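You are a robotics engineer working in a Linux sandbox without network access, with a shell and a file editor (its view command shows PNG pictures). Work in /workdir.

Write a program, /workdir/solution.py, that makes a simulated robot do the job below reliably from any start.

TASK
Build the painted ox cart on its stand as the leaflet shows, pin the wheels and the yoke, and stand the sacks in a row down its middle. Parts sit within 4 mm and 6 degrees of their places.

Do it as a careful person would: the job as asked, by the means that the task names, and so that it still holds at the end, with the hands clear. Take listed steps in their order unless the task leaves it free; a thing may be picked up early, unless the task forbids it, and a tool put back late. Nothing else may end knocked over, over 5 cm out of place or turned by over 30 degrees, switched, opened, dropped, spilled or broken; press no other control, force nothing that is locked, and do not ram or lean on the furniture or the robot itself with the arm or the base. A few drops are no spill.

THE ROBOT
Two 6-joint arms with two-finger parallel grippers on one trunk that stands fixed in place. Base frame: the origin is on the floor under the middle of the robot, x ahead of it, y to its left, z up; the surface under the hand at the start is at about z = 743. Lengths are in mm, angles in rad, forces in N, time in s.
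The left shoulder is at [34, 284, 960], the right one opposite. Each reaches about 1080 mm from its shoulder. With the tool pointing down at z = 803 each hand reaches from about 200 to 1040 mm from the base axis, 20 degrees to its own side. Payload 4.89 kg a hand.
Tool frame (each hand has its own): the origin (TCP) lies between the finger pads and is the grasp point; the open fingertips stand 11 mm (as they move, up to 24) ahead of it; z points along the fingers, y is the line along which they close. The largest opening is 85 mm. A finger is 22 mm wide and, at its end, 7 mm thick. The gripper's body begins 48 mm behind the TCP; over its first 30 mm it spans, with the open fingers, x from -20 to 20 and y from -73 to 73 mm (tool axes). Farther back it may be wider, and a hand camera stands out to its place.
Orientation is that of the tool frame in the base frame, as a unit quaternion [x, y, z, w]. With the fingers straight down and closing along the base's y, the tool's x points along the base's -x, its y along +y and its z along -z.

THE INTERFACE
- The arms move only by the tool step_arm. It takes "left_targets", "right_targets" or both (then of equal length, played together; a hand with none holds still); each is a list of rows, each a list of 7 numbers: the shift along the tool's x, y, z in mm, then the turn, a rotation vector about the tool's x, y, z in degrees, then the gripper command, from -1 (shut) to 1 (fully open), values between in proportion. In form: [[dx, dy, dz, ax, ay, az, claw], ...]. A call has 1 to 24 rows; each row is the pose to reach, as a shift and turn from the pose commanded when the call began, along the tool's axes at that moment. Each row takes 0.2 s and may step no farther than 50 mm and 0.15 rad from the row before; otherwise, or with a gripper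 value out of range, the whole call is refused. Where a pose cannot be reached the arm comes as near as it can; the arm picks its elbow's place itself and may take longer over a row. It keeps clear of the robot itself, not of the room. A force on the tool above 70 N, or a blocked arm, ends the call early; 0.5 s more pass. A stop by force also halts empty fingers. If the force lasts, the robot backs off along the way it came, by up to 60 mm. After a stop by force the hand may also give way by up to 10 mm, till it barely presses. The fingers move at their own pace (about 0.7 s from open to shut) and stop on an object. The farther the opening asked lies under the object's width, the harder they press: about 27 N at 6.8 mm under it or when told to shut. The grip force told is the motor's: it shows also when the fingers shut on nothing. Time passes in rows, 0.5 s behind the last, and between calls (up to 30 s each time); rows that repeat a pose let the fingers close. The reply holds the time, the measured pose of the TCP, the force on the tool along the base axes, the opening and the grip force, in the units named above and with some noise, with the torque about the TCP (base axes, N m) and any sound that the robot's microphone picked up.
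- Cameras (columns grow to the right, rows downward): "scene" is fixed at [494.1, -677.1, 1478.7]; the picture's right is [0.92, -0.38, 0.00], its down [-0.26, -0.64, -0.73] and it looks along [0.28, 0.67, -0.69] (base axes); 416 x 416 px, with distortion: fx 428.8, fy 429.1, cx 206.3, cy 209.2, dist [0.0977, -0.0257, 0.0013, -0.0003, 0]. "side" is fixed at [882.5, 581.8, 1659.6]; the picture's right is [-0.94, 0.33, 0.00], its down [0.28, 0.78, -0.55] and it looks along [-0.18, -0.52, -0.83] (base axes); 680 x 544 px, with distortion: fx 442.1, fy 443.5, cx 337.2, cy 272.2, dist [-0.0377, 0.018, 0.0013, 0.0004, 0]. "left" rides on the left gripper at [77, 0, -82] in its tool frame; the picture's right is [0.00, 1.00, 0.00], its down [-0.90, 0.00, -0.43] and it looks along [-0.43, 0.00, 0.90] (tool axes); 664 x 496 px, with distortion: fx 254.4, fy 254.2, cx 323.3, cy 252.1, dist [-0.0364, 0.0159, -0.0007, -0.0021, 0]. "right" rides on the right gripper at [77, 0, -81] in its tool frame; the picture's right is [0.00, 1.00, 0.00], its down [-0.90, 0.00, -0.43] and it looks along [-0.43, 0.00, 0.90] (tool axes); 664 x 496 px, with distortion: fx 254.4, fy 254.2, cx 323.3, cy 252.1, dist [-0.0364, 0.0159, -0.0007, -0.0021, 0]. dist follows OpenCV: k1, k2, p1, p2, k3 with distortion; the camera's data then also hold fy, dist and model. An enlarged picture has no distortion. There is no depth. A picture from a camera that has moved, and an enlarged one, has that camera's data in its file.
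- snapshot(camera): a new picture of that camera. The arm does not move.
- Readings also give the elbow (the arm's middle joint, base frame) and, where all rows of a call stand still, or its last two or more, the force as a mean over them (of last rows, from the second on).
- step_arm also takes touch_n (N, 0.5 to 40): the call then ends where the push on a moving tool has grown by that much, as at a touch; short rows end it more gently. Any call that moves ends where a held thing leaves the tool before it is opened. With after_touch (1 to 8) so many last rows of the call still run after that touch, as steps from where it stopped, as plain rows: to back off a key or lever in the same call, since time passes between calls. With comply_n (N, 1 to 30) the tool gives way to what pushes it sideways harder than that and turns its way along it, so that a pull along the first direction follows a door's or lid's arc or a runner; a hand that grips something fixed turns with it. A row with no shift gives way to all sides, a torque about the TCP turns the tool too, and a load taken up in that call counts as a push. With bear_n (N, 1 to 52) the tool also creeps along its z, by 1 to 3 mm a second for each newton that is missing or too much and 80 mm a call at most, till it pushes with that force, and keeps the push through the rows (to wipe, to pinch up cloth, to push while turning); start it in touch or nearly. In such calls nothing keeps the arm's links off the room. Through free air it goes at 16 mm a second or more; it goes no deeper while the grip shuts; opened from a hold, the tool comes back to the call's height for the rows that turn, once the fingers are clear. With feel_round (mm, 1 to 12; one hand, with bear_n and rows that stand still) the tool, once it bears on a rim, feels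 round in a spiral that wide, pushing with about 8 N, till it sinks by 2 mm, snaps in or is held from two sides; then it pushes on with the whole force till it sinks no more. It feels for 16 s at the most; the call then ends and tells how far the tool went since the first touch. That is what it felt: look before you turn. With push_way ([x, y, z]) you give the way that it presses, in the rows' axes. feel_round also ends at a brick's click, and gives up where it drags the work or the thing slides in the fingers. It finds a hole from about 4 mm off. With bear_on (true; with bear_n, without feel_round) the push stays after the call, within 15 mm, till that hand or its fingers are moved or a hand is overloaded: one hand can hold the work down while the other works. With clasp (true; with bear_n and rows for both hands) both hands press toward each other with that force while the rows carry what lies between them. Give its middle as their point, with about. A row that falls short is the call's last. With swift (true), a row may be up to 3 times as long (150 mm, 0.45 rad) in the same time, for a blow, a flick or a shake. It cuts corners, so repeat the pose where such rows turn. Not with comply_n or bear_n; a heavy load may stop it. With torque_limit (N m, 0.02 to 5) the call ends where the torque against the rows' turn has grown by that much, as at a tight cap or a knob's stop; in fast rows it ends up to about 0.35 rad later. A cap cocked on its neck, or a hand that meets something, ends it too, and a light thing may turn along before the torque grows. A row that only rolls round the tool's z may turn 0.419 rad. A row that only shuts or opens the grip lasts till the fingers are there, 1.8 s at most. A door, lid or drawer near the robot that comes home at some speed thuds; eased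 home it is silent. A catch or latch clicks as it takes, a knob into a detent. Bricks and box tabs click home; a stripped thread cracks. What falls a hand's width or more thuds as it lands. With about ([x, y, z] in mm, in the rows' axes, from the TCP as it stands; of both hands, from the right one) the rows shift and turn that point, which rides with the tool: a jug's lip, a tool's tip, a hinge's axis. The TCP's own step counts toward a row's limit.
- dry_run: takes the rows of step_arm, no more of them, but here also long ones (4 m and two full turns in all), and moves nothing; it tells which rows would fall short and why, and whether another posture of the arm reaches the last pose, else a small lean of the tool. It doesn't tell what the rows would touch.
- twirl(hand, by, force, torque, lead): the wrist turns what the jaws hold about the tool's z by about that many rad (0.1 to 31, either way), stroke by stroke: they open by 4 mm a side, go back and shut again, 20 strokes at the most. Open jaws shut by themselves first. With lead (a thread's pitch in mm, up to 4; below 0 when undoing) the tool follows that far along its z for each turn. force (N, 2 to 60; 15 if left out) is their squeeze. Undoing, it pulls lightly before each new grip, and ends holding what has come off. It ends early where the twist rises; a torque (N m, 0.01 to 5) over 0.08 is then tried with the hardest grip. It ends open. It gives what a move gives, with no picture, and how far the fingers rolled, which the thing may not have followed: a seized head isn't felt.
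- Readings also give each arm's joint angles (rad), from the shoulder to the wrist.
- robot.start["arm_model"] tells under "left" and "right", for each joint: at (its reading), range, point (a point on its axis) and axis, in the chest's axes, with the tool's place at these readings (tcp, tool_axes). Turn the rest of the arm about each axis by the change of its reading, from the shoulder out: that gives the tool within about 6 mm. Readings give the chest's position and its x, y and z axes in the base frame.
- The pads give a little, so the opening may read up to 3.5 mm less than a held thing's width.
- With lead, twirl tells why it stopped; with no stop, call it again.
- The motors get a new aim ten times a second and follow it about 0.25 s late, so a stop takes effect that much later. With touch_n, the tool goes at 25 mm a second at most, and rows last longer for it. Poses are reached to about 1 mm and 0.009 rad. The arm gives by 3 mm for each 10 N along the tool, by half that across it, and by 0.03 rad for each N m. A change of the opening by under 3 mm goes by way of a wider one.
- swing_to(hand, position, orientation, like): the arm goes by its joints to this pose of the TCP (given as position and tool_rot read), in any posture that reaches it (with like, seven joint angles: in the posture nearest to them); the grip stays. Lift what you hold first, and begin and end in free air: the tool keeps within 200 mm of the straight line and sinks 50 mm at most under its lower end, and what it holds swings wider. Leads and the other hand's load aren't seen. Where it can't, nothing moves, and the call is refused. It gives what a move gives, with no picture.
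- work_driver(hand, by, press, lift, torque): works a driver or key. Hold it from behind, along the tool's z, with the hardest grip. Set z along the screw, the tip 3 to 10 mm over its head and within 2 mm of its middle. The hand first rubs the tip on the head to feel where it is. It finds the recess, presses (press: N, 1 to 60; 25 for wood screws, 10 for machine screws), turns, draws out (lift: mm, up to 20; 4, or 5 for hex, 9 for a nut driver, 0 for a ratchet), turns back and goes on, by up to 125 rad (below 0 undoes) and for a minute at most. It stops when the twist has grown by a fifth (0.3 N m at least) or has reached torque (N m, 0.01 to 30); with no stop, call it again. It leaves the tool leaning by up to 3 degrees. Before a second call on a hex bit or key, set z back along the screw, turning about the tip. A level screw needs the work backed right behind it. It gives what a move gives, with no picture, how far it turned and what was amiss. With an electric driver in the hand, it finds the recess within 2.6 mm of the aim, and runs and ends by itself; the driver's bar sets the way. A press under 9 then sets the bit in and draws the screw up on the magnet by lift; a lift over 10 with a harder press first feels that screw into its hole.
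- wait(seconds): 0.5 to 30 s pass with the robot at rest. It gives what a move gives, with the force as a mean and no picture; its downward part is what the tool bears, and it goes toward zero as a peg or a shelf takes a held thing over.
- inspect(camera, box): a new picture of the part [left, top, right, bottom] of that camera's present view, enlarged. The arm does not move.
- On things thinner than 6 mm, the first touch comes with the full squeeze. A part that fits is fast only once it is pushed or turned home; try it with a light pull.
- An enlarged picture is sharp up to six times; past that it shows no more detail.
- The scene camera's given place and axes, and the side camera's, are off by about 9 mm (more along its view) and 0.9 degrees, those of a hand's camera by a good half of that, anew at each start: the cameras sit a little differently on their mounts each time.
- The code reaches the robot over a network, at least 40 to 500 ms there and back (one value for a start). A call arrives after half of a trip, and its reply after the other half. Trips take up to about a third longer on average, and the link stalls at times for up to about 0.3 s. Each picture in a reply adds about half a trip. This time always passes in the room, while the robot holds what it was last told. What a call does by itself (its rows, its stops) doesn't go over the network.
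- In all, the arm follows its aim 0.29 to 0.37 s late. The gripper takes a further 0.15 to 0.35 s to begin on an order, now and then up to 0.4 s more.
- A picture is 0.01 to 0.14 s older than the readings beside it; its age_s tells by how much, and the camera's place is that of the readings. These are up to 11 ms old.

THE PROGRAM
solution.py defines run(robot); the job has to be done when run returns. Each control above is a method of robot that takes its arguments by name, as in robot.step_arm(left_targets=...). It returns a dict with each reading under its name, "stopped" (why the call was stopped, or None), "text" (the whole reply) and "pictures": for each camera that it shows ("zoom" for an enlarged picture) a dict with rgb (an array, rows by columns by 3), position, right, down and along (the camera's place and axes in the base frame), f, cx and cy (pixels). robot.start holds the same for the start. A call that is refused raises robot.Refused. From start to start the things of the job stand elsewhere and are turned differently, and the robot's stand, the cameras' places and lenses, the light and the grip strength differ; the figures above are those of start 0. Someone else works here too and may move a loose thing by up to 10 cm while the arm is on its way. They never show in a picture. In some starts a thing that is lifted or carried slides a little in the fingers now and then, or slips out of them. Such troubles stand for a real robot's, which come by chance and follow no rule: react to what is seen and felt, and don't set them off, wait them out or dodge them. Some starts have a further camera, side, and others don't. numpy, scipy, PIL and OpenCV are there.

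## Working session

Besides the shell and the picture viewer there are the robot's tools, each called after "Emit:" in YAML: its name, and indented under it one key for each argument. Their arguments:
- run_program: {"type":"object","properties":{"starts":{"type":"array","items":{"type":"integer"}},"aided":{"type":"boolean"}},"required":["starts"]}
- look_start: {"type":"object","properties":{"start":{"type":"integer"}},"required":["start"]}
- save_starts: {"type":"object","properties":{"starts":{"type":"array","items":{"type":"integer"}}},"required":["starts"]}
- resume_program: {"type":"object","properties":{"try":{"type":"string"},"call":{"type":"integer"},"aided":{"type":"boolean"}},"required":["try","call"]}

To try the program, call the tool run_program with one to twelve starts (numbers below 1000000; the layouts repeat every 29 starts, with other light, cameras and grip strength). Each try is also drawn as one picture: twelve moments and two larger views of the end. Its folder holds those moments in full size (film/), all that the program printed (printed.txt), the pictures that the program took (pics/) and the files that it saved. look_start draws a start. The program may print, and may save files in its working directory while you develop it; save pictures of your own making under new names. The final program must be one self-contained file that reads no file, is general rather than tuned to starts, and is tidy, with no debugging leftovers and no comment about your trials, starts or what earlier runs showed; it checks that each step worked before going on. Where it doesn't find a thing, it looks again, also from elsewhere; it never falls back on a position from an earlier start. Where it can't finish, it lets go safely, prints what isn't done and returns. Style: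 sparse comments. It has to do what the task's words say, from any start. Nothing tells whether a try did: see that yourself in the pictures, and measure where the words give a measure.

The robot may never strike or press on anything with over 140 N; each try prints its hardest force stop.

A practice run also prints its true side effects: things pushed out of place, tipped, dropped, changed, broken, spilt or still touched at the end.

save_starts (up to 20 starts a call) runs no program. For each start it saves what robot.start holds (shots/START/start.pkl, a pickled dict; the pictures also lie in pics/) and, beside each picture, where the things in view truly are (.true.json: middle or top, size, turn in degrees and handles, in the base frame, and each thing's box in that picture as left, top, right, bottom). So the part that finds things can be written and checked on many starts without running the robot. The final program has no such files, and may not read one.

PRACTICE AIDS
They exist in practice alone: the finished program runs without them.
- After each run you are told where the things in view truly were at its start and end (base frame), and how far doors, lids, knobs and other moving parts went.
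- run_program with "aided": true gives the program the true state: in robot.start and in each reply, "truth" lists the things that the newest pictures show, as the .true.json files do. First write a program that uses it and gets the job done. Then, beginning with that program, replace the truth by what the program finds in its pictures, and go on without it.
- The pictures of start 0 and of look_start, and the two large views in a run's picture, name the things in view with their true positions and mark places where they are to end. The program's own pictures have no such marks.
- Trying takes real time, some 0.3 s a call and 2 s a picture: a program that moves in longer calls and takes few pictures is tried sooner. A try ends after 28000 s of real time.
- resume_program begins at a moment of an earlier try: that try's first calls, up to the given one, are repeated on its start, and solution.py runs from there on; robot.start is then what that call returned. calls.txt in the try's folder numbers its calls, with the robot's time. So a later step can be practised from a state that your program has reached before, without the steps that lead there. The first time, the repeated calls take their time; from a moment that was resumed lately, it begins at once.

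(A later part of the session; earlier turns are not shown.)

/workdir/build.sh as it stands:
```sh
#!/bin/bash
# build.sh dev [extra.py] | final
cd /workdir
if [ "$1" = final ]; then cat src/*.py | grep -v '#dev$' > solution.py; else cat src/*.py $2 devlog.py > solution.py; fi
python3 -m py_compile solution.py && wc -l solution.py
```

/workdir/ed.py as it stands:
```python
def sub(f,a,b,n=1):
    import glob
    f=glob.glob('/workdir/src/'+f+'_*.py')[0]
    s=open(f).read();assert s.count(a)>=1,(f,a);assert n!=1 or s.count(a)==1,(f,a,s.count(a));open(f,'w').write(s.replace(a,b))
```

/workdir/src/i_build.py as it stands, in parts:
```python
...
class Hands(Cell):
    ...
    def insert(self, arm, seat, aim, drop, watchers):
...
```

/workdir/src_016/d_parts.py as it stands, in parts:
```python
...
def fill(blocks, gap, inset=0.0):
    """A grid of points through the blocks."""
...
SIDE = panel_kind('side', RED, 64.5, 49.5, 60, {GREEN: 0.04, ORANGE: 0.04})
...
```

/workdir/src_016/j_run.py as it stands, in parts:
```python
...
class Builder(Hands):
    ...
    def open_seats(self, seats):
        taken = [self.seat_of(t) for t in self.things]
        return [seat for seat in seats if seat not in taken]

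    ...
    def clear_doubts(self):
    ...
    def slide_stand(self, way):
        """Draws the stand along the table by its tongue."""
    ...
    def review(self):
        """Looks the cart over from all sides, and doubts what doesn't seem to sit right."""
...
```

```bash
cd /workdir && cat > /tmp/e2.py <<'EOF'
import sys; sys.path.insert(0,'/workdir')
from ed import sub
sub('i','IN_HAND = (3, 1.5, 3,','IN_HAND = (3, 2, 3,')
sub('j','''    def views_round(''','''    def next_seat(self):
        return next(iter(self.open_seats(self.seats)), None)

    def views_round(''')
sub('j','''    def fill(self, seat):
        fails''','''    def fill(self, seat):
        """Works at the seat till it is filled or an earlier one turns out to be open; false if it gives up."""
        fails''')
sub('j','if not self.open_seats([seat]) or fails > 10','if self.next_seat() is not seat or fails > 10')
sub('j','''        return not self.open_seats([seat])
''','''        return self.next_seat() is not seat
''')
sub('j','''        for _ in range(3):
            for seat in self.seats:
                if not self.fill(seat):
                    return
                if np.linalg.norm(self.drawn) > 46 and seat.kind is SIDE:
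                    self.slide_stand(-self.drawn)
            self.review()
            self.clear_doubts()
            if not self.open_seats(self.seats):
                return
''','''        for _ in range(len(self.seats) + 12):
            seat = self.next_seat()
            if seat is None or not self.fill(seat):
                return
            if np.linalg.norm(self.drawn) > 46 and seat.kind is SIDE:
                self.slide_stand(-self.drawn)
            if self.next_seat() is None:
                self.review()
                self.clear_doubts()
''')
EOF
python3 /tmp/e2.py; ./build.sh dev; cat mockp.py | head -80; cat mock.py | head -60
```

```text
2665 solution.py
"""mockp.py seed n [kinds]: one seat at a time, the part slips somewhere on the carry and lands by phys.py"""
from mock import *
import mock,phys,io,contextlib
G=mock.g;phys.setup(G);H={};LOG=[]
def note(*a):
    if a[0]=='==': LOG.append(f"take:{a[2][0]}{'D' if a[4] else 'd' if not isinstance(a[-1],np.ndarray) else 'RESCUE'+(str(a[-1].round()) if a[-1].any() else '')}")
    if a[0]=='onward': LOG.append('hand' if a[5] is not None else 'letgo' if a[4] is None else 'put')
    if a[0]=='drag': LOG.append(f'DRAG{np.linalg.norm(a[1]):.0f}')
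    if VERB: print('   ',*[np.round(x,1) if isinstance(x,(float,np.ndarray)) else x for x in a])
G['note']=note
def land(B,kind,T,v=(0,0,0)):
    T=phys.drop(kind,T,B.blocks(),v,H['rng'].normal(size=3)*.5,zeta=H['rng'].uniform(.25,.6));p=Thing(kind,kind.squared(T))
    LOG.append(f'[{p.centre.round()} z{T[:3,2].round(1)}]'.replace('. ',' ').replace('  ',' '));H.setdefault('lie',p.at);return p if p.centre[2]>740 else None
def look_for(self,kind,centre):
    if 'fell' not in H: self.in_vain+=5;return None
    self.views_round(centre,180);p=land(self,kind,*H.pop('fell'))
    if p: self.views_of(bounds(p),2,35)
    return p
def look_closely(self,guess):
    self.views_of(bounds(guess),2,35);return land(self,guess.kind,moved(guess.at,.5*UP)) if H.get('dropped') else guess
Builder.look_for=look_for;Builder.look_closely=look_closely;Builder.examine=mock._ex
_follow=Arm.follow
def fo(self,stops):
    if not(self.held and H['due']): return _follow(self,stops)
    H['due']=False;H['dropped']=True
    qs=[stops[0]]+[q for a,b in zip(stops,stops[1:]) for q in self.between(a,b,24,6.5)];k=int(H['rng'].uniform(0,1)*(len(qs)-1))+1
    poses=[self.tool(q) for q in qs[:k+1]];self.run(poses[1:]);H['fell']=(self.held.at,(poses[-1]-poses[-2])[:3,3]*5);self.robot.w[self.name]=0;self.run([self.at])
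    raise Mishap('dropped')
Arm.follow=fo
def case(seed,names):
    rng=np.random.default_rng(seed);N=mock.N=int(rng.integers(29));R=Robot(N);B=Builder(R);B.things=truth_things(G,N);B.stand=B.things[0];B.unseen=[]
    lf=[t for t in B.things if t.kind is LEAFLET][0];lf.local=shift(*LF[N][:2],743)@turn('z',LF[N][2]) if N in LF else shift(1010,0,743)
    for _ in range(2): B.things.append(Thing(SACK,pose(Planner(B,Thing(SACK)).places[-1])))
    for name,kind,places in leaflet_steps(): B.steps+=[(name,s) for s in sorted((Thing(kind,T,B.stand) for T in places),key=lambda s:-s.centre[0])]
    B.seats=[s for _,s in B.steps];ks=[k for k,s in enumerate(B.seats) if not names or s.kind.name in names];k=ks[rng.integers(len(ks))]
    for s in B.seats[:k]:
        p=min(B.loose(s.kind),key=lambda p:np.linalg.norm(p.centre-s.centre));p.local,p.parent=s.local,B.stand
    H.clear();H.update(rng=rng,due=True);LOG.clear();R.w.update(left=0,right=0)
    for a in B.arms: B.park(a)
    t0=time.time();R.t=0;out=io.StringIO()
    with contextlib.redirect_stdout(sys.stdout if VERB else out): ok=B.fill(B.seats[k])
    errs=[l[14:-1] for l in out.getvalue().splitlines() if 'dropped' not in l]
    return ok,f"{seed} L{N} {B.steps[k][0]} {'ok' if ok else 'FAIL'} {R.t:.0f}s cpu{time.time()-t0:.0f} "+' '.join(LOG[1:14])+(' !'+str(dict(collections.Counter(errs))) if errs else ''),B
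if __name__=='__main__':
    for seed in range(int(sys.argv[1]),int(sys.argv[1])+int(sys.argv[2])):
        print(case(seed,sys.argv[3:])[1],flush=True)
"""kinematic mock: no pictures, perfect perception; exercises planning and control flow"""
from dev import *; load()
g=globals();VERB=os.environ.get('V')
def note(*a):
    if VERB or a[0] in('draw nearer','onward'): print('   ',*[np.round(x,1) if isinstance(x,(float,np.ndarray)) else x for x in a])
class Robot:
    class Refused(Exception): pass
    def __init__(s,n):
        s.start=pickle.load(open(f'shots/{n}/start.pkl','rb'));s.r={k:v for k,v in s.start.items() if k!='pictures'};s.t=0;s.w={};s.calls=0;s.pics=0
    def step_arm(s,**kw):
        h='left' if 'left_targets' in kw else 'right';rows=kw[h+'_targets'];T0=pose(s.r[h+'_position'],Rotation.from_quat(s.r[h+'_tool_rot']).as_matrix());prev=T0
        assert 1<=len(rows)<=24
        for r in rows:
            T=T0@twist(r[:6]);d,a=apart(prev,T);prev=T
            if d>50 or a>8.59: raise s.Refused(f'row {d} {a}')
            s.t+=max(.2,d/25 if 'touch_n' in kw else 0)
            arm=B.arms[h=='right']
            if arm.joints(T,.06) is None: print('   unreachable row',h,T[:3,3],T[:3,2])
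        s.t+=1;s.calls+=1;s.r[h+'_position']=T[:3,3];s.r[h+'_tool_rot']=Rotation.from_matrix(T[:3,:3]).as_quat();w=(rows[-1][6]+1)*42.5
        s.r[h+'_width']=w if w>0 else s.w[h]
        return dict(s.r)
    def wait(s,seconds): return dict(s.r)
class V:
    def __init__(s,arm): s.pose=arm.at@NOMINAL_MOUNT
def look(self,arm,P=None,margin=0): self.robot.pics+=1;self.robot.t+=.5;return V(arm)
def survey(self):
    self.sweep();self.things=truth_things(g,N);self.stand=self.things[0];self.unseen=[]
    if N in LF: [t for t in self.things if t.kind is LEAFLET][0].local=shift(*LF[N][:2],743)@turn('z',LF[N][2])
    for _ in range(2):
        self.things.append(Thing(SACK,pose(Planner(self,Thing(SACK)).places[-1])))
LF={0:(994,48,2),1:(1007,8,2),2:(1011,-108,1),3:(968,56,5),5:(953,-43,3),7:(1015,76,1),11:(998,112,5),12:(1004,-81,-1),20:(1014,-44,-2),21:(1016,-3,-1),18:(1015,0,0),26:(1015,0,0)}
Cell.look=look;Cell.survey=survey;Cell.fit=lambda self,views,things,*a:[.8]*len(things)
_ex=Builder.examine
def examine(self,part):
    self.search=lambda kind,*a,**k:[Thing(kind,kind.squared(part.at))];_ex(self,part)
Builder.examine=examine
_sz=Hands.seize
def seize(self,part,arm,grasp,st): self.robot.w[arm.name]=grasp.width;self.robot.n=getattr(self.robot,'n',0)+1;_sz(self,part,arm,grasp,st)
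Hands.seize=seize
_in=Builder.__init__
def init(self,r): global B;B=self;_in(self,r)
Builder.__init__=init
if __name__=='__main__':
  for N in map(int,sys.argv[1:]):
    R=Robot(N);t0=time.time();print(N,end=' ');run(R);print(f'   robot {R.t:.0f}s calls {R.calls} pics {R.pics} picks {R.n} cpu {time.time()-t0:.0f}s',flush=True)
```

```bash
cd /workdir && (timeout 560 ./py mock.py 22 23 24 25 26 28 1 > /tmp/m1.txt 2>&1 &) ; timeout 560 ./py mock.py 21 27 12 20 8 18 0 > /tmp/m2.txt 2>&1; sleep 5; grep -v "onward\|draw nearer" /tmp/m1.txt /tmp/m2.txt | cut -c1-160
```

```text
/tmp/m1.txt:22 The cart is built, pinned and loaded.
/tmp/m1.txt:   robot 973s calls 294 pics 137 picks 17 cpu 26s
/tmp/m1.txt:The cart is built, pinned and loaded.
/tmp/m1.txt:   robot 1015s calls 305 pics 141 picks 18 cpu 38s
/tmp/m1.txt:The cart is built, pinned and loaded.
/tmp/m1.txt:   robot 1016s calls 305 pics 141 picks 18 cpu 40s
/tmp/m1.txt:The cart is built, pinned and loaded.
/tmp/m1.txt:   robot 1053s calls 321 pics 140 picks 18 cpu 40s
/tmp/m1.txt:The cart is built, pinned and loaded.
/tmp/m1.txt:   robot 1118s calls 342 pics 147 picks 20 cpu 86s
/tmp/m1.txt:The cart is built, pinned and loaded.
/tmp/m1.txt:   robot 1039s calls 314 pics 140 picks 18 cpu 44s
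/tmp/m2.txt:21 The cart is built, pinned and loaded.
/tmp/m2.txt:   robot 964s calls 290 pics 137 picks 17 cpu 34s
/tmp/m2.txt:The cart is built, pinned and loaded.
/tmp/m2.txt:   robot 1028s calls 316 pics 140 picks 18 cpu 39s
/tmp/m2.txt:12 The cart is built, pinned and loaded.
/tmp/m2.txt:   robot 953s calls 289 pics 137 picks 17 cpu 28s
/tmp/m2.txt:The cart is built, pinned and loaded.
/tmp/m2.txt:   robot 1095s calls 332 pics 143 picks 19 cpu 72s
/tmp/m2.txt:The cart is built, pinned and loaded.
/tmp/m2.txt:   robot 993s calls 298 pics 141 picks 18 cpu 35s
/tmp/m2.txt:The cart is built, pinned and loaded.
/tmp/m2.txt:   robot 1003s calls 309 pics 144 picks 19 cpu 60s
/tmp/m2.txt:0 The cart is built, pinned and loaded.
/tmp/m2.txt:   robot 968s calls 293 pics 137 picks 17 cpu 28s
```

```bash
cd /workdir; tail -4 /tmp/m1.txt | cut -c1-160; grep -c "def next_seat" solution.py; grep -c "wheels\b" solution.py; tail -3 solution.py | cut -c1-120; cp -r src src_017
```

```text
   robot 1039s calls 314 pics 140 picks 18 cpu 44s
1     onward left 1 14.0 [ 636.2 -290.8  749. ] None
The cart is built, pinned and loaded.
   robot 1028s calls 311 pics 140 picks 18 cpu 44s
1
1
                c=apply(t.at,kind.mesh.middle);b=min(tr,key=lambda u:np.linalg.norm(u['centre']-c));note('  truth',b['ce
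    return r
Cell.search=_s
```

Emit:
run_program:
  starts: [22,23,24,25,26,28,30,50,56,41,49,37]
  aided: true

```text
start 22: the program ran to its end; ended at 1011 s after 477 calls; force stops 0; side effects: none; picture: runs/017_start22/film.png
truly, at the start (base frame, mm): cart stand middle [772.0, 92.0, 803.0], turned -91.0 degrees; painted wheel middle [875.0, 388.0, 816.0], turned 0.0 degrees; brass pin middle [842.0, 477.0, 749.0], turned 133.0 degrees; cart side middle [873.0, 285.0, 791.0], turned 0.0 degrees; cart gate middle [775.0, 331.0, 794.0], turned -90.0 degrees; painted wheel middle [871.0, -220.0, 816.0], turned -179.0 degrees; brass pin middle [644.0, -99.0, 749.0], turned 61.0 degrees; cart side middle [866.0, -118.0, 791.0], turned 2.0 degrees; cart gate middle [770.0, -166.0, 794.0], turned -88.0 degrees; grooved stake middle [724.0, 406.0, 801.0], turned -90.0 degrees; grooved stake middle [723.0, 256.0, 801.0], turned -90.0 degrees; grooved stake middle [715.0, -93.0, 801.0], turned 92.0 degrees; grooved stake middle [720.0, -243.0, 801.0], turned 92.0 degrees; ox yoke middle [635.0, 331.0, 756.0], turned -110.0 degrees; brass pin middle [559.0, 336.0, 749.0], turned 104.0 degrees; little coffee sack middle [571.0, 166.0, 784.0], turned 132.0 degrees
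truly, at the end (base frame, mm): cart stand middle [772.0, 92.0, 803.0], turned -91.0 degrees; painted wheel middle [828.0, 167.0, 827.0], turned 0.0 degrees; brass pin middle [647.0, 93.0, 848.0], turned 106.0 degrees; cart side middle [828.0, 139.0, 893.0], turned -1.0 degrees; cart gate middle [756.0, 92.0, 896.0], turned 89.0 degrees; painted wheel middle [826.0, 16.0, 827.0], turned 179.0 degrees; brass pin middle [826.0, -4.0, 829.0], turned 180.0 degrees; cart side middle [826.0, 44.0, 893.0], turned -1.0 degrees; cart gate middle [897.0, 91.0, 896.0], turned -90.0 degrees; grooved stake middle [897.0, 139.0, 889.0], turned 180.0 degrees; grooved stake middle [757.0, 140.0, 889.0], turned -91.0 degrees; grooved stake middle [756.0, 44.0, 889.0], turned 0.0 degrees; grooved stake middle [896.0, 43.0, 889.0], turned 90.0 degrees; ox yoke middle [646.0, 93.0, 848.0], turned 89.0 degrees; brass pin middle [828.0, 187.0, 829.0], turned -2.0 degrees; little coffee sack middle [869.0, 91.0, 904.0], turned 139.0 degrees
Trying again: the sack is not where it was.
The cart is built, pinned and loaded.

start 23: the program ran to its end; ended at 1315 s after 537 calls; force stops 0; side effects: none; picture: runs/017_start23/film.png
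truly, at the start (base frame, mm): cart stand middle [809.0, 19.0, 803.0], turned -93.0 degrees; painted wheel middle [832.0, 312.0, 816.0], turned 1.0 degrees; brass pin middle [562.0, 145.0, 749.0], turned -69.0 degrees; cart side middle [830.0, 210.0, 791.0], turned 0.0 degrees; cart gate middle [732.0, 255.0, 794.0], turned -90.0 degrees; painted wheel middle [846.0, -344.0, 816.0], turned 162.0 degrees; brass pin middle [712.0, -264.0, 770.0], turned -108.0 degrees; cart side middle [876.0, -246.0, 791.0], turned -18.0 degrees; cart gate middle [769.0, -259.0, 794.0], turned -108.0 degrees; grooved stake middle [680.0, 330.0, 801.0], turned -90.0 degrees; grooved stake middle [680.0, 180.0, 801.0], turned -90.0 degrees; grooved stake middle [742.0, -172.0, 801.0], turned 72.0 degrees; grooved stake middle [696.0, -315.0, 801.0], turned 72.0 degrees; ox yoke middle [743.0, 402.0, 756.0], turned 16.0 degrees; brass pin middle [879.0, 422.0, 749.0], turned -112.0 degrees; little coffee sack middle [600.0, -66.0, 784.0], turned -111.0 degrees
truly, at the end (base frame, mm): cart stand middle [771.0, 4.0, 803.0], turned -92.0 degrees; painted wheel middle [829.0, 77.0, 827.0], turned -2.0 degrees; brass pin middle [823.0, -94.0, 829.0], turned -166.0 degrees; cart side middle [828.0, 49.0, 893.0], turned -2.0 degrees; cart gate middle [756.0, 4.0, 896.0], turned -93.0 degrees; painted wheel middle [824.0, -73.0, 827.0], turned 177.0 degrees; brass pin middle [647.0, 8.0, 848.0], turned -2.0 degrees; cart side middle [825.0, -46.0, 893.0], turned -2.0 degrees; cart gate middle [896.0, -1.0, 896.0], turned 88.0 degrees; grooved stake middle [758.0, 52.0, 889.0], turned -93.0 degrees; grooved stake middle [898.0, 47.0, 889.0], turned 178.0 degrees; grooved stake middle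 [755.0, -44.0, 889.0], turned -1.0 degrees; grooved stake middle [894.0, -49.0, 889.0], turned 88.0 degrees; ox yoke middle [647.0, 8.0, 848.0], turned -92.0 degrees; brass pin middle [830.0, 98.0, 829.0], turned 13.0 degrees; little coffee sack middle [826.0, 2.0, 904.0], turned -121.0 degrees
Trying again: the grip on the pin is wrong.
The cart is built, pinned and loaded.

start 24: the program ran to its end; ended at 1124 s after 539 calls; force stops 0; side effects: none; picture: runs/017_start24/film.png
truly, at the start (base frame, mm): cart stand middle [815.0, 78.0, 803.0], turned -91.0 degrees; painted wheel middle [821.0, 403.0, 816.0], turned 8.0 degrees; brass pin middle [573.0, 396.0, 749.0], turned 125.0 degrees; cart side middle [832.0, 301.0, 791.0], turned 7.0 degrees; cart gate middle [730.0, 333.0, 794.0], turned -83.0 degrees; painted wheel middle [871.0, -268.0, 816.0], turned 166.0 degrees; brass pin middle [632.0, -106.0, 749.0], turned 4.0 degrees; cart side middle [893.0, -168.0, 791.0], turned -13.0 degrees; cart gate middle [788.0, -189.0, 794.0], turned -103.0 degrees; grooved stake middle [669.0, 401.0, 801.0], turned -83.0 degrees; grooved stake middle [687.0, 252.0, 801.0], turned -83.0 degrees; grooved stake middle [754.0, -104.0, 801.0], turned 77.0 degrees; grooved stake middle [720.0, -250.0, 801.0], turned 77.0 degrees; ox yoke middle [579.0, 127.0, 756.0], turned -81.0 degrees; brass pin middle [574.0, 261.0, 749.0], turned -42.0 degrees; little coffee sack middle [568.0, -46.0, 784.0], turned 73.0 degrees
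truly, at the end (base frame, mm): cart stand middle [754.0, 58.0, 803.0], turned -92.0 degrees; painted wheel middle [812.0, 131.0, 827.0], turned 178.0 degrees; brass pin middle [812.0, 152.0, 829.0], turned -17.0 degrees; cart side middle [811.0, 104.0, 893.0], turned -2.0 degrees; cart gate middle [879.0, 54.0, 896.0], turned 89.0 degrees; painted wheel middle [807.0, -19.0, 827.0], turned 0.0 degrees; brass pin middle [629.0, 62.0, 848.0], turned -161.0 degrees; cart side middle [808.0, 9.0, 893.0], turned -2.0 degrees; cart gate middle [738.0, 59.0, 896.0], turned -92.0 degrees; grooved stake middle [741.0, 107.0, 889.0], turned -92.0 degrees; grooved stake middle [881.0, 102.0, 889.0], turned 178.0 degrees; grooved stake middle [737.0, 11.0, 889.0], turned -1.0 degrees; grooved stake middle [878.0, 6.0, 889.0], turned 88.0 degrees; ox yoke middle [629.0, 62.0, 848.0], turned -92.0 degrees; brass pin middle [806.0, -40.0, 829.0], turned -167.0 degrees; little coffee sack middle [852.0, 55.0, 904.0], turned 79.0 degrees
Trying again: the stand is not where it was.
Trying again: right arm: stopped in row 4 (right hand): the held thing left the tool; the commanded pose is now the measured one.
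The cart is built, pinned and loaded.

start 25: the program ran to its end; ended at 1044 s after 488 calls; force stops 0; side effects: none; picture: runs/017_start25/film.png
truly, at the start (base frame, mm): cart stand middle [796.0, -57.0, 803.0], turned -92.0 degrees; painted wheel middle [831.0, 263.0, 816.0], turned 1.0 degrees; brass pin middle [816.0, 95.0, 749.0], turned 85.0 degrees; cart side middle [830.0, 160.0, 791.0], turned 0.0 degrees; cart gate middle [732.0, 205.0, 794.0], turned -90.0 degrees; painted wheel middle [873.0, -375.0, 816.0], turned 180.0 degrees; brass pin middle [721.0, -340.0, 770.0], turned -90.0 degrees; cart side middle [871.0, -272.0, 791.0], turned 0.0 degrees; cart gate middle [773.0, -318.0, 794.0], turned -90.0 degrees; grooved stake middle [680.0, 280.0, 801.0], turned -90.0 degrees; grooved stake middle [680.0, 130.0, 801.0], turned -90.0 degrees; grooved stake middle [721.0, -243.0, 801.0], turned 90.0 degrees; grooved stake middle [721.0, -393.0, 801.0], turned 90.0 degrees; ox yoke middle [577.0, 139.0, 756.0], turned 79.0 degrees; brass pin middle [811.0, 357.0, 749.0], turned 175.0 degrees; little coffee sack middle [620.0, -209.0, 784.0], turned 177.0 degrees
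truly, at the end (base frame, mm): cart stand middle [796.0, -57.0, 803.0], turned -92.0 degrees; painted wheel middle [855.0, 16.0, 827.0], turned 7.0 degrees; brass pin middle [847.0, -155.0, 829.0], turned 164.0 degrees; cart side middle [854.0, -12.0, 893.0], turned -2.0 degrees; cart gate middle [921.0, -62.0, 896.0], turned -92.0 degrees; painted wheel middle [848.0, -134.0, 827.0], turned 177.0 degrees; brass pin middle [671.0, -51.0, 848.0], turned 13.0 degrees; cart side middle [849.0, -107.0, 893.0], turned -2.0 degrees; cart gate middle [781.0, -56.0, 896.0], turned 87.0 degrees; grooved stake middle [784.0, -8.0, 889.0], turned -93.0 degrees; grooved stake middle [923.0, -14.0, 889.0], turned 178.0 degrees; grooved stake middle [779.0, -104.0, 889.0], turned -3.0 degrees; grooved stake middle [919.0, -110.0, 889.0], turned 87.0 degrees; ox yoke middle [671.0, -51.0, 848.0], turned 88.0 degrees; brass pin middle [856.0, 37.0, 829.0], turned -11.0 degrees; little coffee sack middle [852.0, -59.0, 904.0], turned 175.0 degrees
The cart is built, pinned and loaded.

start 26: the program ran to its end; ended at 1303 s after 626 calls; force stops 0; side effects: none; picture: runs/017_start26/film.png
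truly, at the start (base frame, mm): cart stand middle [833.0, 115.0, 803.0], turned -93.0 degrees; painted wheel middle [814.0, 415.0, 816.0], turned 6.0 degrees; brass pin middle [624.0, 186.0, 749.0], turned 33.0 degrees; cart side middle [821.0, 312.0, 791.0], turned 5.0 degrees; cart gate middle [720.0, 349.0, 794.0], turned -85.0 degrees; painted wheel middle [880.0, -185.0, 816.0], turned -147.0 degrees; brass pin middle [540.0, -121.0, 749.0], turned 116.0 degrees; cart side middle [823.0, -100.0, 791.0], turned 33.0 degrees; cart gate middle [766.0, -192.0, 794.0], turned -57.0 degrees; grooved stake middle [661.0, 419.0, 801.0], turned -85.0 degrees; grooved stake middle [674.0, 269.0, 801.0], turned -85.0 degrees; grooved stake middle [681.0, -158.0, 801.0], turned 123.0 degrees; grooved stake middle [764.0, -283.0, 801.0], turned 123.0 degrees; ox yoke middle [588.0, 441.0, 756.0], turned -86.0 degrees; brass pin middle [716.0, 544.0, 749.0], turned 63.0 degrees; little coffee sack middle [570.0, -51.0, 784.0], turned 89.0 degrees
truly, at the end (base frame, mm): cart stand middle [792.0, 117.0, 803.0], turned -93.0 degrees; painted wheel middle [851.0, 190.0, 827.0], turned 1.0 degrees; brass pin middle [842.0, 19.0, 829.0], turned 132.0 degrees; cart side middle [849.0, 162.0, 893.0], turned -3.0 degrees; cart gate middle [777.0, 118.0, 896.0], turned 87.0 degrees; painted wheel middle [843.0, 39.0, 828.0], turned 178.0 degrees; brass pin middle [667.0, 123.0, 848.0], turned 157.0 degrees; cart side middle [845.0, 67.0, 893.0], turned -3.0 degrees; cart gate middle [917.0, 111.0, 896.0], turned -92.0 degrees; grooved stake middle [780.0, 166.0, 889.0], turned -93.0 degrees; grooved stake middle [775.0, 70.0, 889.0], turned -3.0 degrees; grooved stake middle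 [915.0, 63.0, 889.0], turned 87.0 degrees; grooved stake middle [920.0, 159.0, 889.0], turned 177.0 degrees; ox yoke middle [668.0, 123.0, 848.0], turned 87.0 degrees; brass pin middle [852.0, 211.0, 829.0], turned -2.0 degrees; little coffee sack middle [889.0, 112.0, 904.0], turned 127.0 degrees
Trying again: the pin does not go in.
Trying again: right arm: stopped in row 4 (right hand): the held thing left the tool; the commanded pose is now the measured one.
The cart is built, pinned and loaded.

start 28: the program ran to its end; ended at 1672 s after 674 calls; force stops 0; side effects: none; picture: runs/017_start28/film.png
truly, at the start (base frame, mm): cart stand middle [737.0, -39.0, 803.0], turned -88.0 degrees; painted wheel middle [844.0, 260.0, 816.0], turned 0.0 degrees; brass pin middle [602.0, 140.0, 749.0], turned -26.0 degrees; cart side middle [842.0, 158.0, 791.0], turned 0.0 degrees; cart gate middle [744.0, 203.0, 794.0], turned -90.0 degrees; painted wheel middle [841.0, -357.0, 816.0], turned 178.0 degrees; brass pin middle [690.0, -318.0, 770.0], turned -91.0 degrees; cart side middle [841.0, -254.0, 791.0], turned -1.0 degrees; cart gate middle [742.0, -297.0, 794.0], turned -91.0 degrees; grooved stake middle [692.0, 278.0, 801.0], turned -90.0 degrees; grooved stake middle [692.0, 128.0, 801.0], turned -90.0 degrees; grooved stake middle [692.0, -221.0, 801.0], turned 89.0 degrees; grooved stake middle [689.0, -371.0, 801.0], turned 89.0 degrees; ox yoke middle [781.0, 427.0, 756.0], turned -153.0 degrees; brass pin middle [925.0, -93.0, 749.0], turned 39.0 degrees; little coffee sack middle [585.0, -206.0, 784.0], turned -118.0 degrees
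truly, at the end (base frame, mm): cart stand middle [738.0, -39.0, 803.0], turned -88.0 degrees; painted wheel middle [790.0, 38.0, 827.0], turned 2.0 degrees; brass pin middle [796.0, -133.0, 829.0], turned 178.0 degrees; cart side middle [794.0, -85.0, 893.0], turned 2.0 degrees; cart gate middle [722.0, -40.0, 896.0], turned -88.0 degrees; painted wheel middle [795.0, -112.0, 827.0], turned -178.0 degrees; brass pin middle [613.0, -44.0, 848.0], turned -25.0 degrees; cart side middle [791.0, 11.0, 893.0], turned 2.0 degrees; cart gate middle [863.0, -35.0, 896.0], turned 93.0 degrees; grooved stake middle [721.0, 8.0, 889.0], turned -88.0 degrees; grooved stake middle [724.0, -88.0, 889.0], turned 2.0 degrees; grooved stake middle [861.0, 13.0, 889.0], turned -179.0 degrees; grooved stake middle [865.0, -83.0, 889.0], turned 92.0 degrees; ox yoke middle [612.0, -44.0, 848.0], turned 92.0 degrees; brass pin middle [789.0, 59.0, 829.0], turned 46.0 degrees; little coffee sack middle [792.0, -37.0, 904.0], turned -116.0 degrees
Trying again: left arm: stopped in row 1 (right hand): the held thing left the tool; the commanded pose is now the measured one.
Trying again: the pin does not go in.
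Trying again: right arm: stopped in row 2 (right hand): the held thing left the tool; the commanded pose is now the measured one.
The cart is built, pinned and loaded.

start 30: the program ran to its end; ended at 1072 s after 541 calls; force stops 0; side effects: none; picture: runs/017_start30/film.png
truly, at the start (base frame, mm): cart stand middle [750.0, 10.0, 803.0], turned -90.0 degrees; painted wheel middle [873.0, 337.0, 816.0], turned -7.0 degrees; brass pin middle [946.0, 122.0, 749.0], turned -175.0 degrees; cart side middle [859.0, 236.0, 791.0], turned -7.0 degrees; cart gate middle [767.0, 293.0, 794.0], turned -97.0 degrees; painted wheel middle [902.0, -304.0, 816.0], turned -169.0 degrees; brass pin middle [747.0, -299.0, 770.0], turned -78.0 degrees; cart side middle [880.0, -204.0, 791.0], turned 12.0 degrees; cart gate middle [793.0, -267.0, 794.0], turned -78.0 degrees; grooved stake middle [725.0, 374.0, 801.0], turned -97.0 degrees; grooved stake middle [706.0, 225.0, 801.0], turned -97.0 degrees; grooved stake middle [727.0, -204.0, 801.0], turned 102.0 degrees; grooved stake middle [757.0, -351.0, 801.0], turned 102.0 degrees; ox yoke middle [568.0, 147.0, 756.0], turned -80.0 degrees; brass pin middle [949.0, 46.0, 749.0], turned 33.0 degrees; little coffee sack middle [658.0, -182.0, 784.0], turned 172.0 degrees
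truly, at the end (base frame, mm): cart stand middle [750.0, 10.0, 803.0], turned -90.0 degrees; painted wheel middle [805.0, 85.0, 827.0], turned 0.0 degrees; brass pin middle [805.0, 106.0, 829.0], turned 3.0 degrees; cart side middle [805.0, 58.0, 893.0], turned 0.0 degrees; cart gate middle [875.0, 9.0, 896.0], turned 90.0 degrees; painted wheel middle [805.0, -65.0, 828.0], turned -179.0 degrees; brass pin middle [805.0, -86.0, 829.0], turned 180.0 degrees; cart side middle [806.0, -38.0, 893.0], turned 0.0 degrees; cart gate middle [735.0, 11.0, 896.0], turned 90.0 degrees; grooved stake middle [875.0, 58.0, 889.0], turned 180.0 degrees; grooved stake middle [735.0, 58.0, 889.0], turned -90.0 degrees; grooved stake middle [875.0, -38.0, 889.0], turned 90.0 degrees; grooved stake middle [735.0, -38.0, 889.0], turned 0.0 degrees; ox yoke middle [625.0, 11.0, 848.0], turned -90.0 degrees; brass pin middle [625.0, 10.0, 848.0], turned -13.0 degrees; little coffee sack middle [763.0, 10.0, 904.0], turned -168.0 degrees
The cart is built, pinned and loaded.

start 50: the program ran to its end; ended at 1369 s after 566 calls; force stops 0; side effects: none; picture: runs/017_start50/film.png
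truly, at the start (base frame, mm): cart stand middle [777.0, 1.0, 803.0], turned -94.0 degrees; painted wheel middle [882.0, 353.0, 816.0], turned 12.0 degrees; brass pin middle [614.0, 325.0, 749.0], turned 12.0 degrees; cart side middle [900.0, 252.0, 791.0], turned 11.0 degrees; cart gate middle [795.0, 277.0, 794.0], turned -79.0 degrees; painted wheel middle [865.0, -308.0, 816.0], turned 179.0 degrees; brass pin middle [714.0, -272.0, 770.0], turned -90.0 degrees; cart side middle [864.0, -206.0, 791.0], turned 0.0 degrees; cart gate middle [766.0, -250.0, 794.0], turned -90.0 degrees; grooved stake middle [730.0, 341.0, 801.0], turned -79.0 degrees; grooved stake middle [759.0, 193.0, 801.0], turned -79.0 degrees; grooved stake middle [714.0, -175.0, 801.0], turned 90.0 degrees; grooved stake middle [713.0, -325.0, 801.0], turned 90.0 degrees; ox yoke middle [608.0, 213.0, 756.0], turned 143.0 degrees; brass pin middle [899.0, 196.0, 770.0], turned -140.0 degrees; little coffee sack middle [562.0, -71.0, 784.0], turned 133.0 degrees
truly, at the end (base frame, mm): cart stand middle [777.0, 1.0, 803.0], turned -94.0 degrees; painted wheel middle [837.0, 72.0, 827.0], turned -4.0 degrees; brass pin middle [838.0, 93.0, 829.0], turned -5.0 degrees; cart side middle [835.0, 45.0, 893.0], turned -4.0 degrees; cart gate middle [761.0, 1.0, 896.0], turned -94.0 degrees; painted wheel middle [827.0, -78.0, 827.0], turned 175.0 degrees; brass pin middle [825.0, -98.0, 829.0], turned 131.0 degrees; cart side middle [828.0, -51.0, 893.0], turned -3.0 degrees; cart gate middle [902.0, -8.0, 896.0], turned 86.0 degrees; grooved stake middle [905.0, 41.0, 889.0], turned 176.0 degrees; grooved stake middle [765.0, 50.0, 889.0], turned -94.0 degrees; grooved stake middle [759.0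, -46.0, 889.0], turned -4.0 degrees; grooved stake middle [899.0, -55.0, 889.0], turned 86.0 degrees; ox yoke middle [652.0, 9.0, 848.0], turned 86.0 degrees; brass pin middle [652.0, 9.0, 848.0], turned -20.0 degrees; little coffee sack middle [789.0, 0.0, 904.0], turned 157.0 degrees
Trying again: left arm: stopped in row 8 (left hand): the arm was blocked (forearm on something outside); the commanded pose is now the measured one.
Trying again: the stand is not where it was.
The cart is built, pinned and loaded.

start 56: the program ran to its end; ended at 2088 s after 613 calls; force stops 0; side effects: none; picture: runs/017_start56/film.png
truly, at the start (base frame, mm): cart stand middle [784.0, 27.0, 803.0], turned -89.0 degrees; painted wheel middle [832.0, 312.0, 816.0], turned 1.0 degrees; brass pin middle [590.0, 188.0, 749.0], turned -31.0 degrees; cart side middle [830.0, 210.0, 791.0], turned 0.0 degrees; cart gate middle [732.0, 255.0, 794.0], turned -90.0 degrees; painted wheel middle [823.0, -259.0, 816.0], turned 179.0 degrees; brass pin middle [671.0, -223.0, 770.0], turned -90.0 degrees; cart side middle [822.0, -157.0, 791.0], turned 0.0 degrees; cart gate middle [724.0, -201.0, 794.0], turned -90.0 degrees; grooved stake middle [680.0, 330.0, 801.0], turned -90.0 degrees; grooved stake middle [680.0, 180.0, 801.0], turned -90.0 degrees; grooved stake middle [672.0, -126.0, 801.0], turned 90.0 degrees; grooved stake middle [671.0, -276.0, 801.0], turned 90.0 degrees; ox yoke middle [623.0, 338.0, 756.0], turned -95.0 degrees; brass pin middle [922.0, 183.0, 749.0], turned -150.0 degrees; little coffee sack middle [556.0, 21.0, 784.0], turned 74.0 degrees
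truly, at the end (base frame, mm): cart stand middle [784.0, 27.0, 803.0], turned -89.0 degrees; painted wheel middle [837.0, 103.0, 827.0], turned 2.0 degrees; brass pin middle [837.0, 124.0, 829.0], turned 4.0 degrees; cart side middle [839.0, 76.0, 893.0], turned 1.0 degrees; cart gate middle [769.0, 26.0, 896.0], turned -89.0 degrees; painted wheel middle [841.0, -47.0, 827.0], turned -179.0 degrees; brass pin middle [841.0, -68.0, 829.0], turned -60.0 degrees; cart side middle [841.0, -20.0, 893.0], turned 2.0 degrees; cart gate middle [909.0, 30.0, 896.0], turned -89.0 degrees; grooved stake middle [768.0, 74.0, 889.0], turned -89.0 degrees; grooved stake middle [908.0, 78.0, 889.0], turned -179.0 degrees; grooved stake middle [770.0, -22.0, 889.0], turned 1.0 degrees; grooved stake middle [910.0, -18.0, 889.0], turned 91.0 degrees; ox yoke middle [654.0, -458.0, 756.0], turned 89.0 degrees; brass pin middle [922.0, 183.0, 749.0], turned -150.0 degrees; little coffee sack middle [556.0, 21.0, 784.0], turned 74.0 degrees
Trying again: right arm: stopped in row 1 (left hand): the held thing left the tool; the commanded pose is now the measured one.
Trying again: right arm: stopped in row 2 (right hand): the held thing left the tool; the commanded pose is now the measured one.
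Trying again: right arm: stopped in row 1 (right hand): the held thing left the tool; the commanded pose is now the measured one.
Not done: yoke, yoke pin, sack, sack, sack

start 41: the program ran to its end; ended at 2233 s after 861 calls; force stops 0; side effects: cart pin yoke on the floor; picture: runs/017_start41/film.png
truly, at the start (base frame, mm): cart stand middle [693.0, -91.0, 803.0], turned 84.0 degrees; painted wheel middle [832.0, 212.0, 816.0], turned 1.0 degrees; brass pin middle [695.0, 306.0, 749.0], turned -2.0 degrees; cart side middle [830.0, 110.0, 791.0], turned 0.0 degrees; cart gate middle [732.0, 155.0, 794.0], turned -90.0 degrees; painted wheel middle [902.0, -415.0, 816.0], turned 177.0 degrees; brass pin middle [753.0, -372.0, 770.0], turned -93.0 degrees; cart side middle [906.0, -313.0, 791.0], turned -3.0 degrees; cart gate middle [806.0, -353.0, 794.0], turned -93.0 degrees; grooved stake middle [680.0, 230.0, 801.0], turned -90.0 degrees; grooved stake middle [680.0, 80.0, 801.0], turned -90.0 degrees; grooved stake middle [757.0, -275.0, 801.0], turned 87.0 degrees; grooved stake middle [750.0, -425.0, 801.0], turned 87.0 degrees; ox yoke middle [584.0, 198.0, 756.0], turned -104.0 degrees; brass pin middle [896.0, 290.0, 749.0], turned -6.0 degrees; little coffee sack middle [660.0, -285.0, 784.0], turned -7.0 degrees
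truly, at the end (base frame, mm): cart stand middle [693.0, -90.0, 803.0], turned 84.0 degrees; painted wheel middle [645.0, -10.0, 827.0], turned -5.0 degrees; cart side middle [643.0, -38.0, 893.0], turned -6.0 degrees; cart gate middle [568.0, -78.0, 896.0], turned -96.0 degrees; painted wheel middle [630.0, -160.0, 827.0], turned 173.0 degrees; brass pin middle [628.0, -180.0, 829.0], turned 17.0 degrees; cart side middle [633.0, -132.0, 893.0], turned -6.0 degrees; cart gate middle [708.0, -92.0, 896.0], turned 84.0 degrees; grooved stake middle [573.0, -30.0, 889.0], turned -96.0 degrees; grooved stake middle [563.0, -125.0, 889.0], turned -6.0 degrees; grooved stake middle [702.0, -139.0, 889.0], turned 83.0 degrees; grooved stake middle [712.0, -44.0, 889.0], turned 175.0 degrees; ox yoke middle [816.0, -103.0, 848.0], turned -96.0 degrees; little coffee sack middle [660.0, -285.0, 784.0], turned -7.0 degrees; little coffee sack middle [586.0, -334.0, 784.0], turned -60.0 degrees; little coffee sack middle [660.0, -346.0, 784.0], turned -76.0 degrees
Trying again: the pin cannot be put there as it is held.
Trying again: left arm: stopped in row 4 (left hand): the arm was blocked (forearm on something outside); the commanded pose is now the measured one.
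Trying again: left arm: stopped in row 9 (left hand): the arm was blocked (forearm on something outside); the commanded pose is now the measured one.
Trying again: the grip on the pin is wrong.
Trying again: left arm: stopped in row 19 (left hand): the arm was blocked (forearm on something outside); the commanded pose is now the measured one.
Trying again: the grip on the pin is wrong.
Trying again: left arm: stopped in row 9 (left hand): the arm was blocked (forearm on something outside); the commanded pose is now the measured one.
Trying again: left arm: stopped in row 8 (left hand): the arm was blocked (forearm on something outside); the commanded pose is now the measured one.
Trying again: left arm: stopped in row 8 (left hand): the arm was blocked (forearm on something outside); the commanded pose is now the measured one.
Trying again: left arm: stopped in row 7 (left hand): the arm was blocked (forearm on something outside); the commanded pose is now the measured one.
Trying again: the pin is not where it was.
Not done: yoke pin, sack, sack, sack

start 49: the program ran to its end; ended at 1205 s after 558 calls; force stops 0; side effects: none; picture: runs/017_start49/film.png
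truly, at the start (base frame, mm): cart stand middle [776.0, 4.0, 803.0], turned 88.0 degrees; painted wheel middle [891.0, 320.0, 816.0], turned -2.0 degrees; brass pin middle [656.0, 193.0, 749.0], turned -5.0 degrees; cart side middle [885.0, 218.0, 791.0], turned -3.0 degrees; cart gate middle [789.0, 268.0, 794.0], turned -93.0 degrees; painted wheel middle [866.0, -325.0, 816.0], turned -167.0 degrees; brass pin middle [711.0, -325.0, 770.0], turned -77.0 degrees; cart side middle [841.0, -225.0, 791.0], turned 13.0 degrees; cart gate middle [756.0, -292.0, 794.0], turned -77.0 degrees; grooved stake middle [741.0, 345.0, 801.0], turned -93.0 degrees; grooved stake middle [734.0, 195.0, 801.0], turned -93.0 degrees; grooved stake middle [688.0, -231.0, 801.0], turned 103.0 degrees; grooved stake middle [723.0, -377.0, 801.0], turned 103.0 degrees; ox yoke middle [816.0, 459.0, 756.0], turned -158.0 degrees; brass pin middle [901.0, 150.0, 749.0], turned 91.0 degrees; little coffee sack middle [579.0, -29.0, 784.0], turned -27.0 degrees
truly, at the end (base frame, mm): cart stand middle [776.0, 5.0, 803.0], turned 88.0 degrees; painted wheel middle [724.0, 81.0, 827.0], turned 176.0 degrees; brass pin middle [901.0, 0.0, 848.0], turned -163.0 degrees; cart side middle [722.0, 54.0, 893.0], turned -2.0 degrees; cart gate middle [791.0, 4.0, 896.0], turned -92.0 degrees; painted wheel middle [719.0, -68.0, 827.0], turned 178.0 degrees; brass pin middle [725.0, 103.0, 829.0], turned 13.0 degrees; cart side middle [719.0, -41.0, 893.0], turned -2.0 degrees; cart gate middle [651.0, 9.0, 896.0], turned 88.0 degrees; grooved stake middle [653.0, 57.0, 889.0], turned -92.0 degrees; grooved stake middle [793.0, 52.0, 889.0], turned 178.0 degrees; grooved stake middle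 [650.0, -39.0, 889.0], turned -2.0 degrees; grooved stake middle [789.0, -44.0, 889.0], turned 88.0 degrees; ox yoke middle [901.0, 0.0, 848.0], turned 88.0 degrees; brass pin middle [718.0, -89.0, 829.0], turned -166.0 degrees; little coffee sack middle [765.0, 5.0, 904.0], turned -3.0 degrees
The cart is built, pinned and loaded.

start 37: the program ran to its end; ended at 1105 s after 524 calls; force stops 0; side effects: none; picture: runs/017_start37/film.png
truly, at the start (base frame, mm): cart stand middle [799.0, 13.0, 803.0], turned -91.0 degrees; painted wheel middle [866.0, 331.0, 816.0], turned 3.0 degrees; brass pin middle [551.0, 226.0, 749.0], turned -79.0 degrees; cart side middle [869.0, 229.0, 791.0], turned 2.0 degrees; cart gate middle [769.0, 269.0, 794.0], turned -88.0 degrees; painted wheel middle [870.0, -290.0, 816.0], turned 174.0 degrees; brass pin middle [722.0, -240.0, 770.0], turned -95.0 degrees; cart side middle [878.0, -187.0, 791.0], turned -5.0 degrees; cart gate middle [776.0, -223.0, 794.0], turned -95.0 degrees; grooved stake middle [714.0, 342.0, 801.0], turned -88.0 degrees; grooved stake middle [720.0, 192.0, 801.0], turned -88.0 degrees; grooved stake middle [731.0, -144.0, 801.0], turned 85.0 degrees; grooved stake middle [717.0, -293.0, 801.0], turned 85.0 degrees; ox yoke middle [619.0, 233.0, 756.0], turned -91.0 degrees; brass pin middle [566.0, 153.0, 749.0], turned 80.0 degrees; little coffee sack middle [582.0, 57.0, 784.0], turned 117.0 degrees
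truly, at the end (base frame, mm): cart stand middle [758.0, 12.0, 803.0], turned -91.0 degrees; painted wheel middle [814.0, 87.0, 827.0], turned 0.0 degrees; brass pin middle [812.0, -84.0, 829.0], turned -162.0 degrees; cart side middle [814.0, 60.0, 893.0], turned -1.0 degrees; cart gate middle [883.0, 12.0, 896.0], turned 90.0 degrees; painted wheel middle [812.0, -63.0, 827.0], turned 179.0 degrees; brass pin middle [633.0, 14.0, 848.0], turned -1.0 degrees; cart side middle [813.0, -36.0, 893.0], turned 0.0 degrees; cart gate middle [743.0, 13.0, 896.0], turned -91.0 degrees; grooved stake middle [883.0, 59.0, 889.0], turned 180.0 degrees; grooved stake middle [744.0, 60.0, 889.0], turned -90.0 degrees; grooved stake middle [743.0, -35.0, 889.0], turned 0.0 degrees; grooved stake middle [883.0, -37.0, 889.0], turned 89.0 degrees; ox yoke middle [633.0, 14.0, 848.0], turned -91.0 degrees; brass pin middle [814.0, 108.0, 829.0], turned 4.0 degrees; little coffee sack middle [856.0, 12.0, 904.0], turned 128.0 degrees
Trying again: the yoke is not where it was.
The cart is built, pinned and loaded.
```

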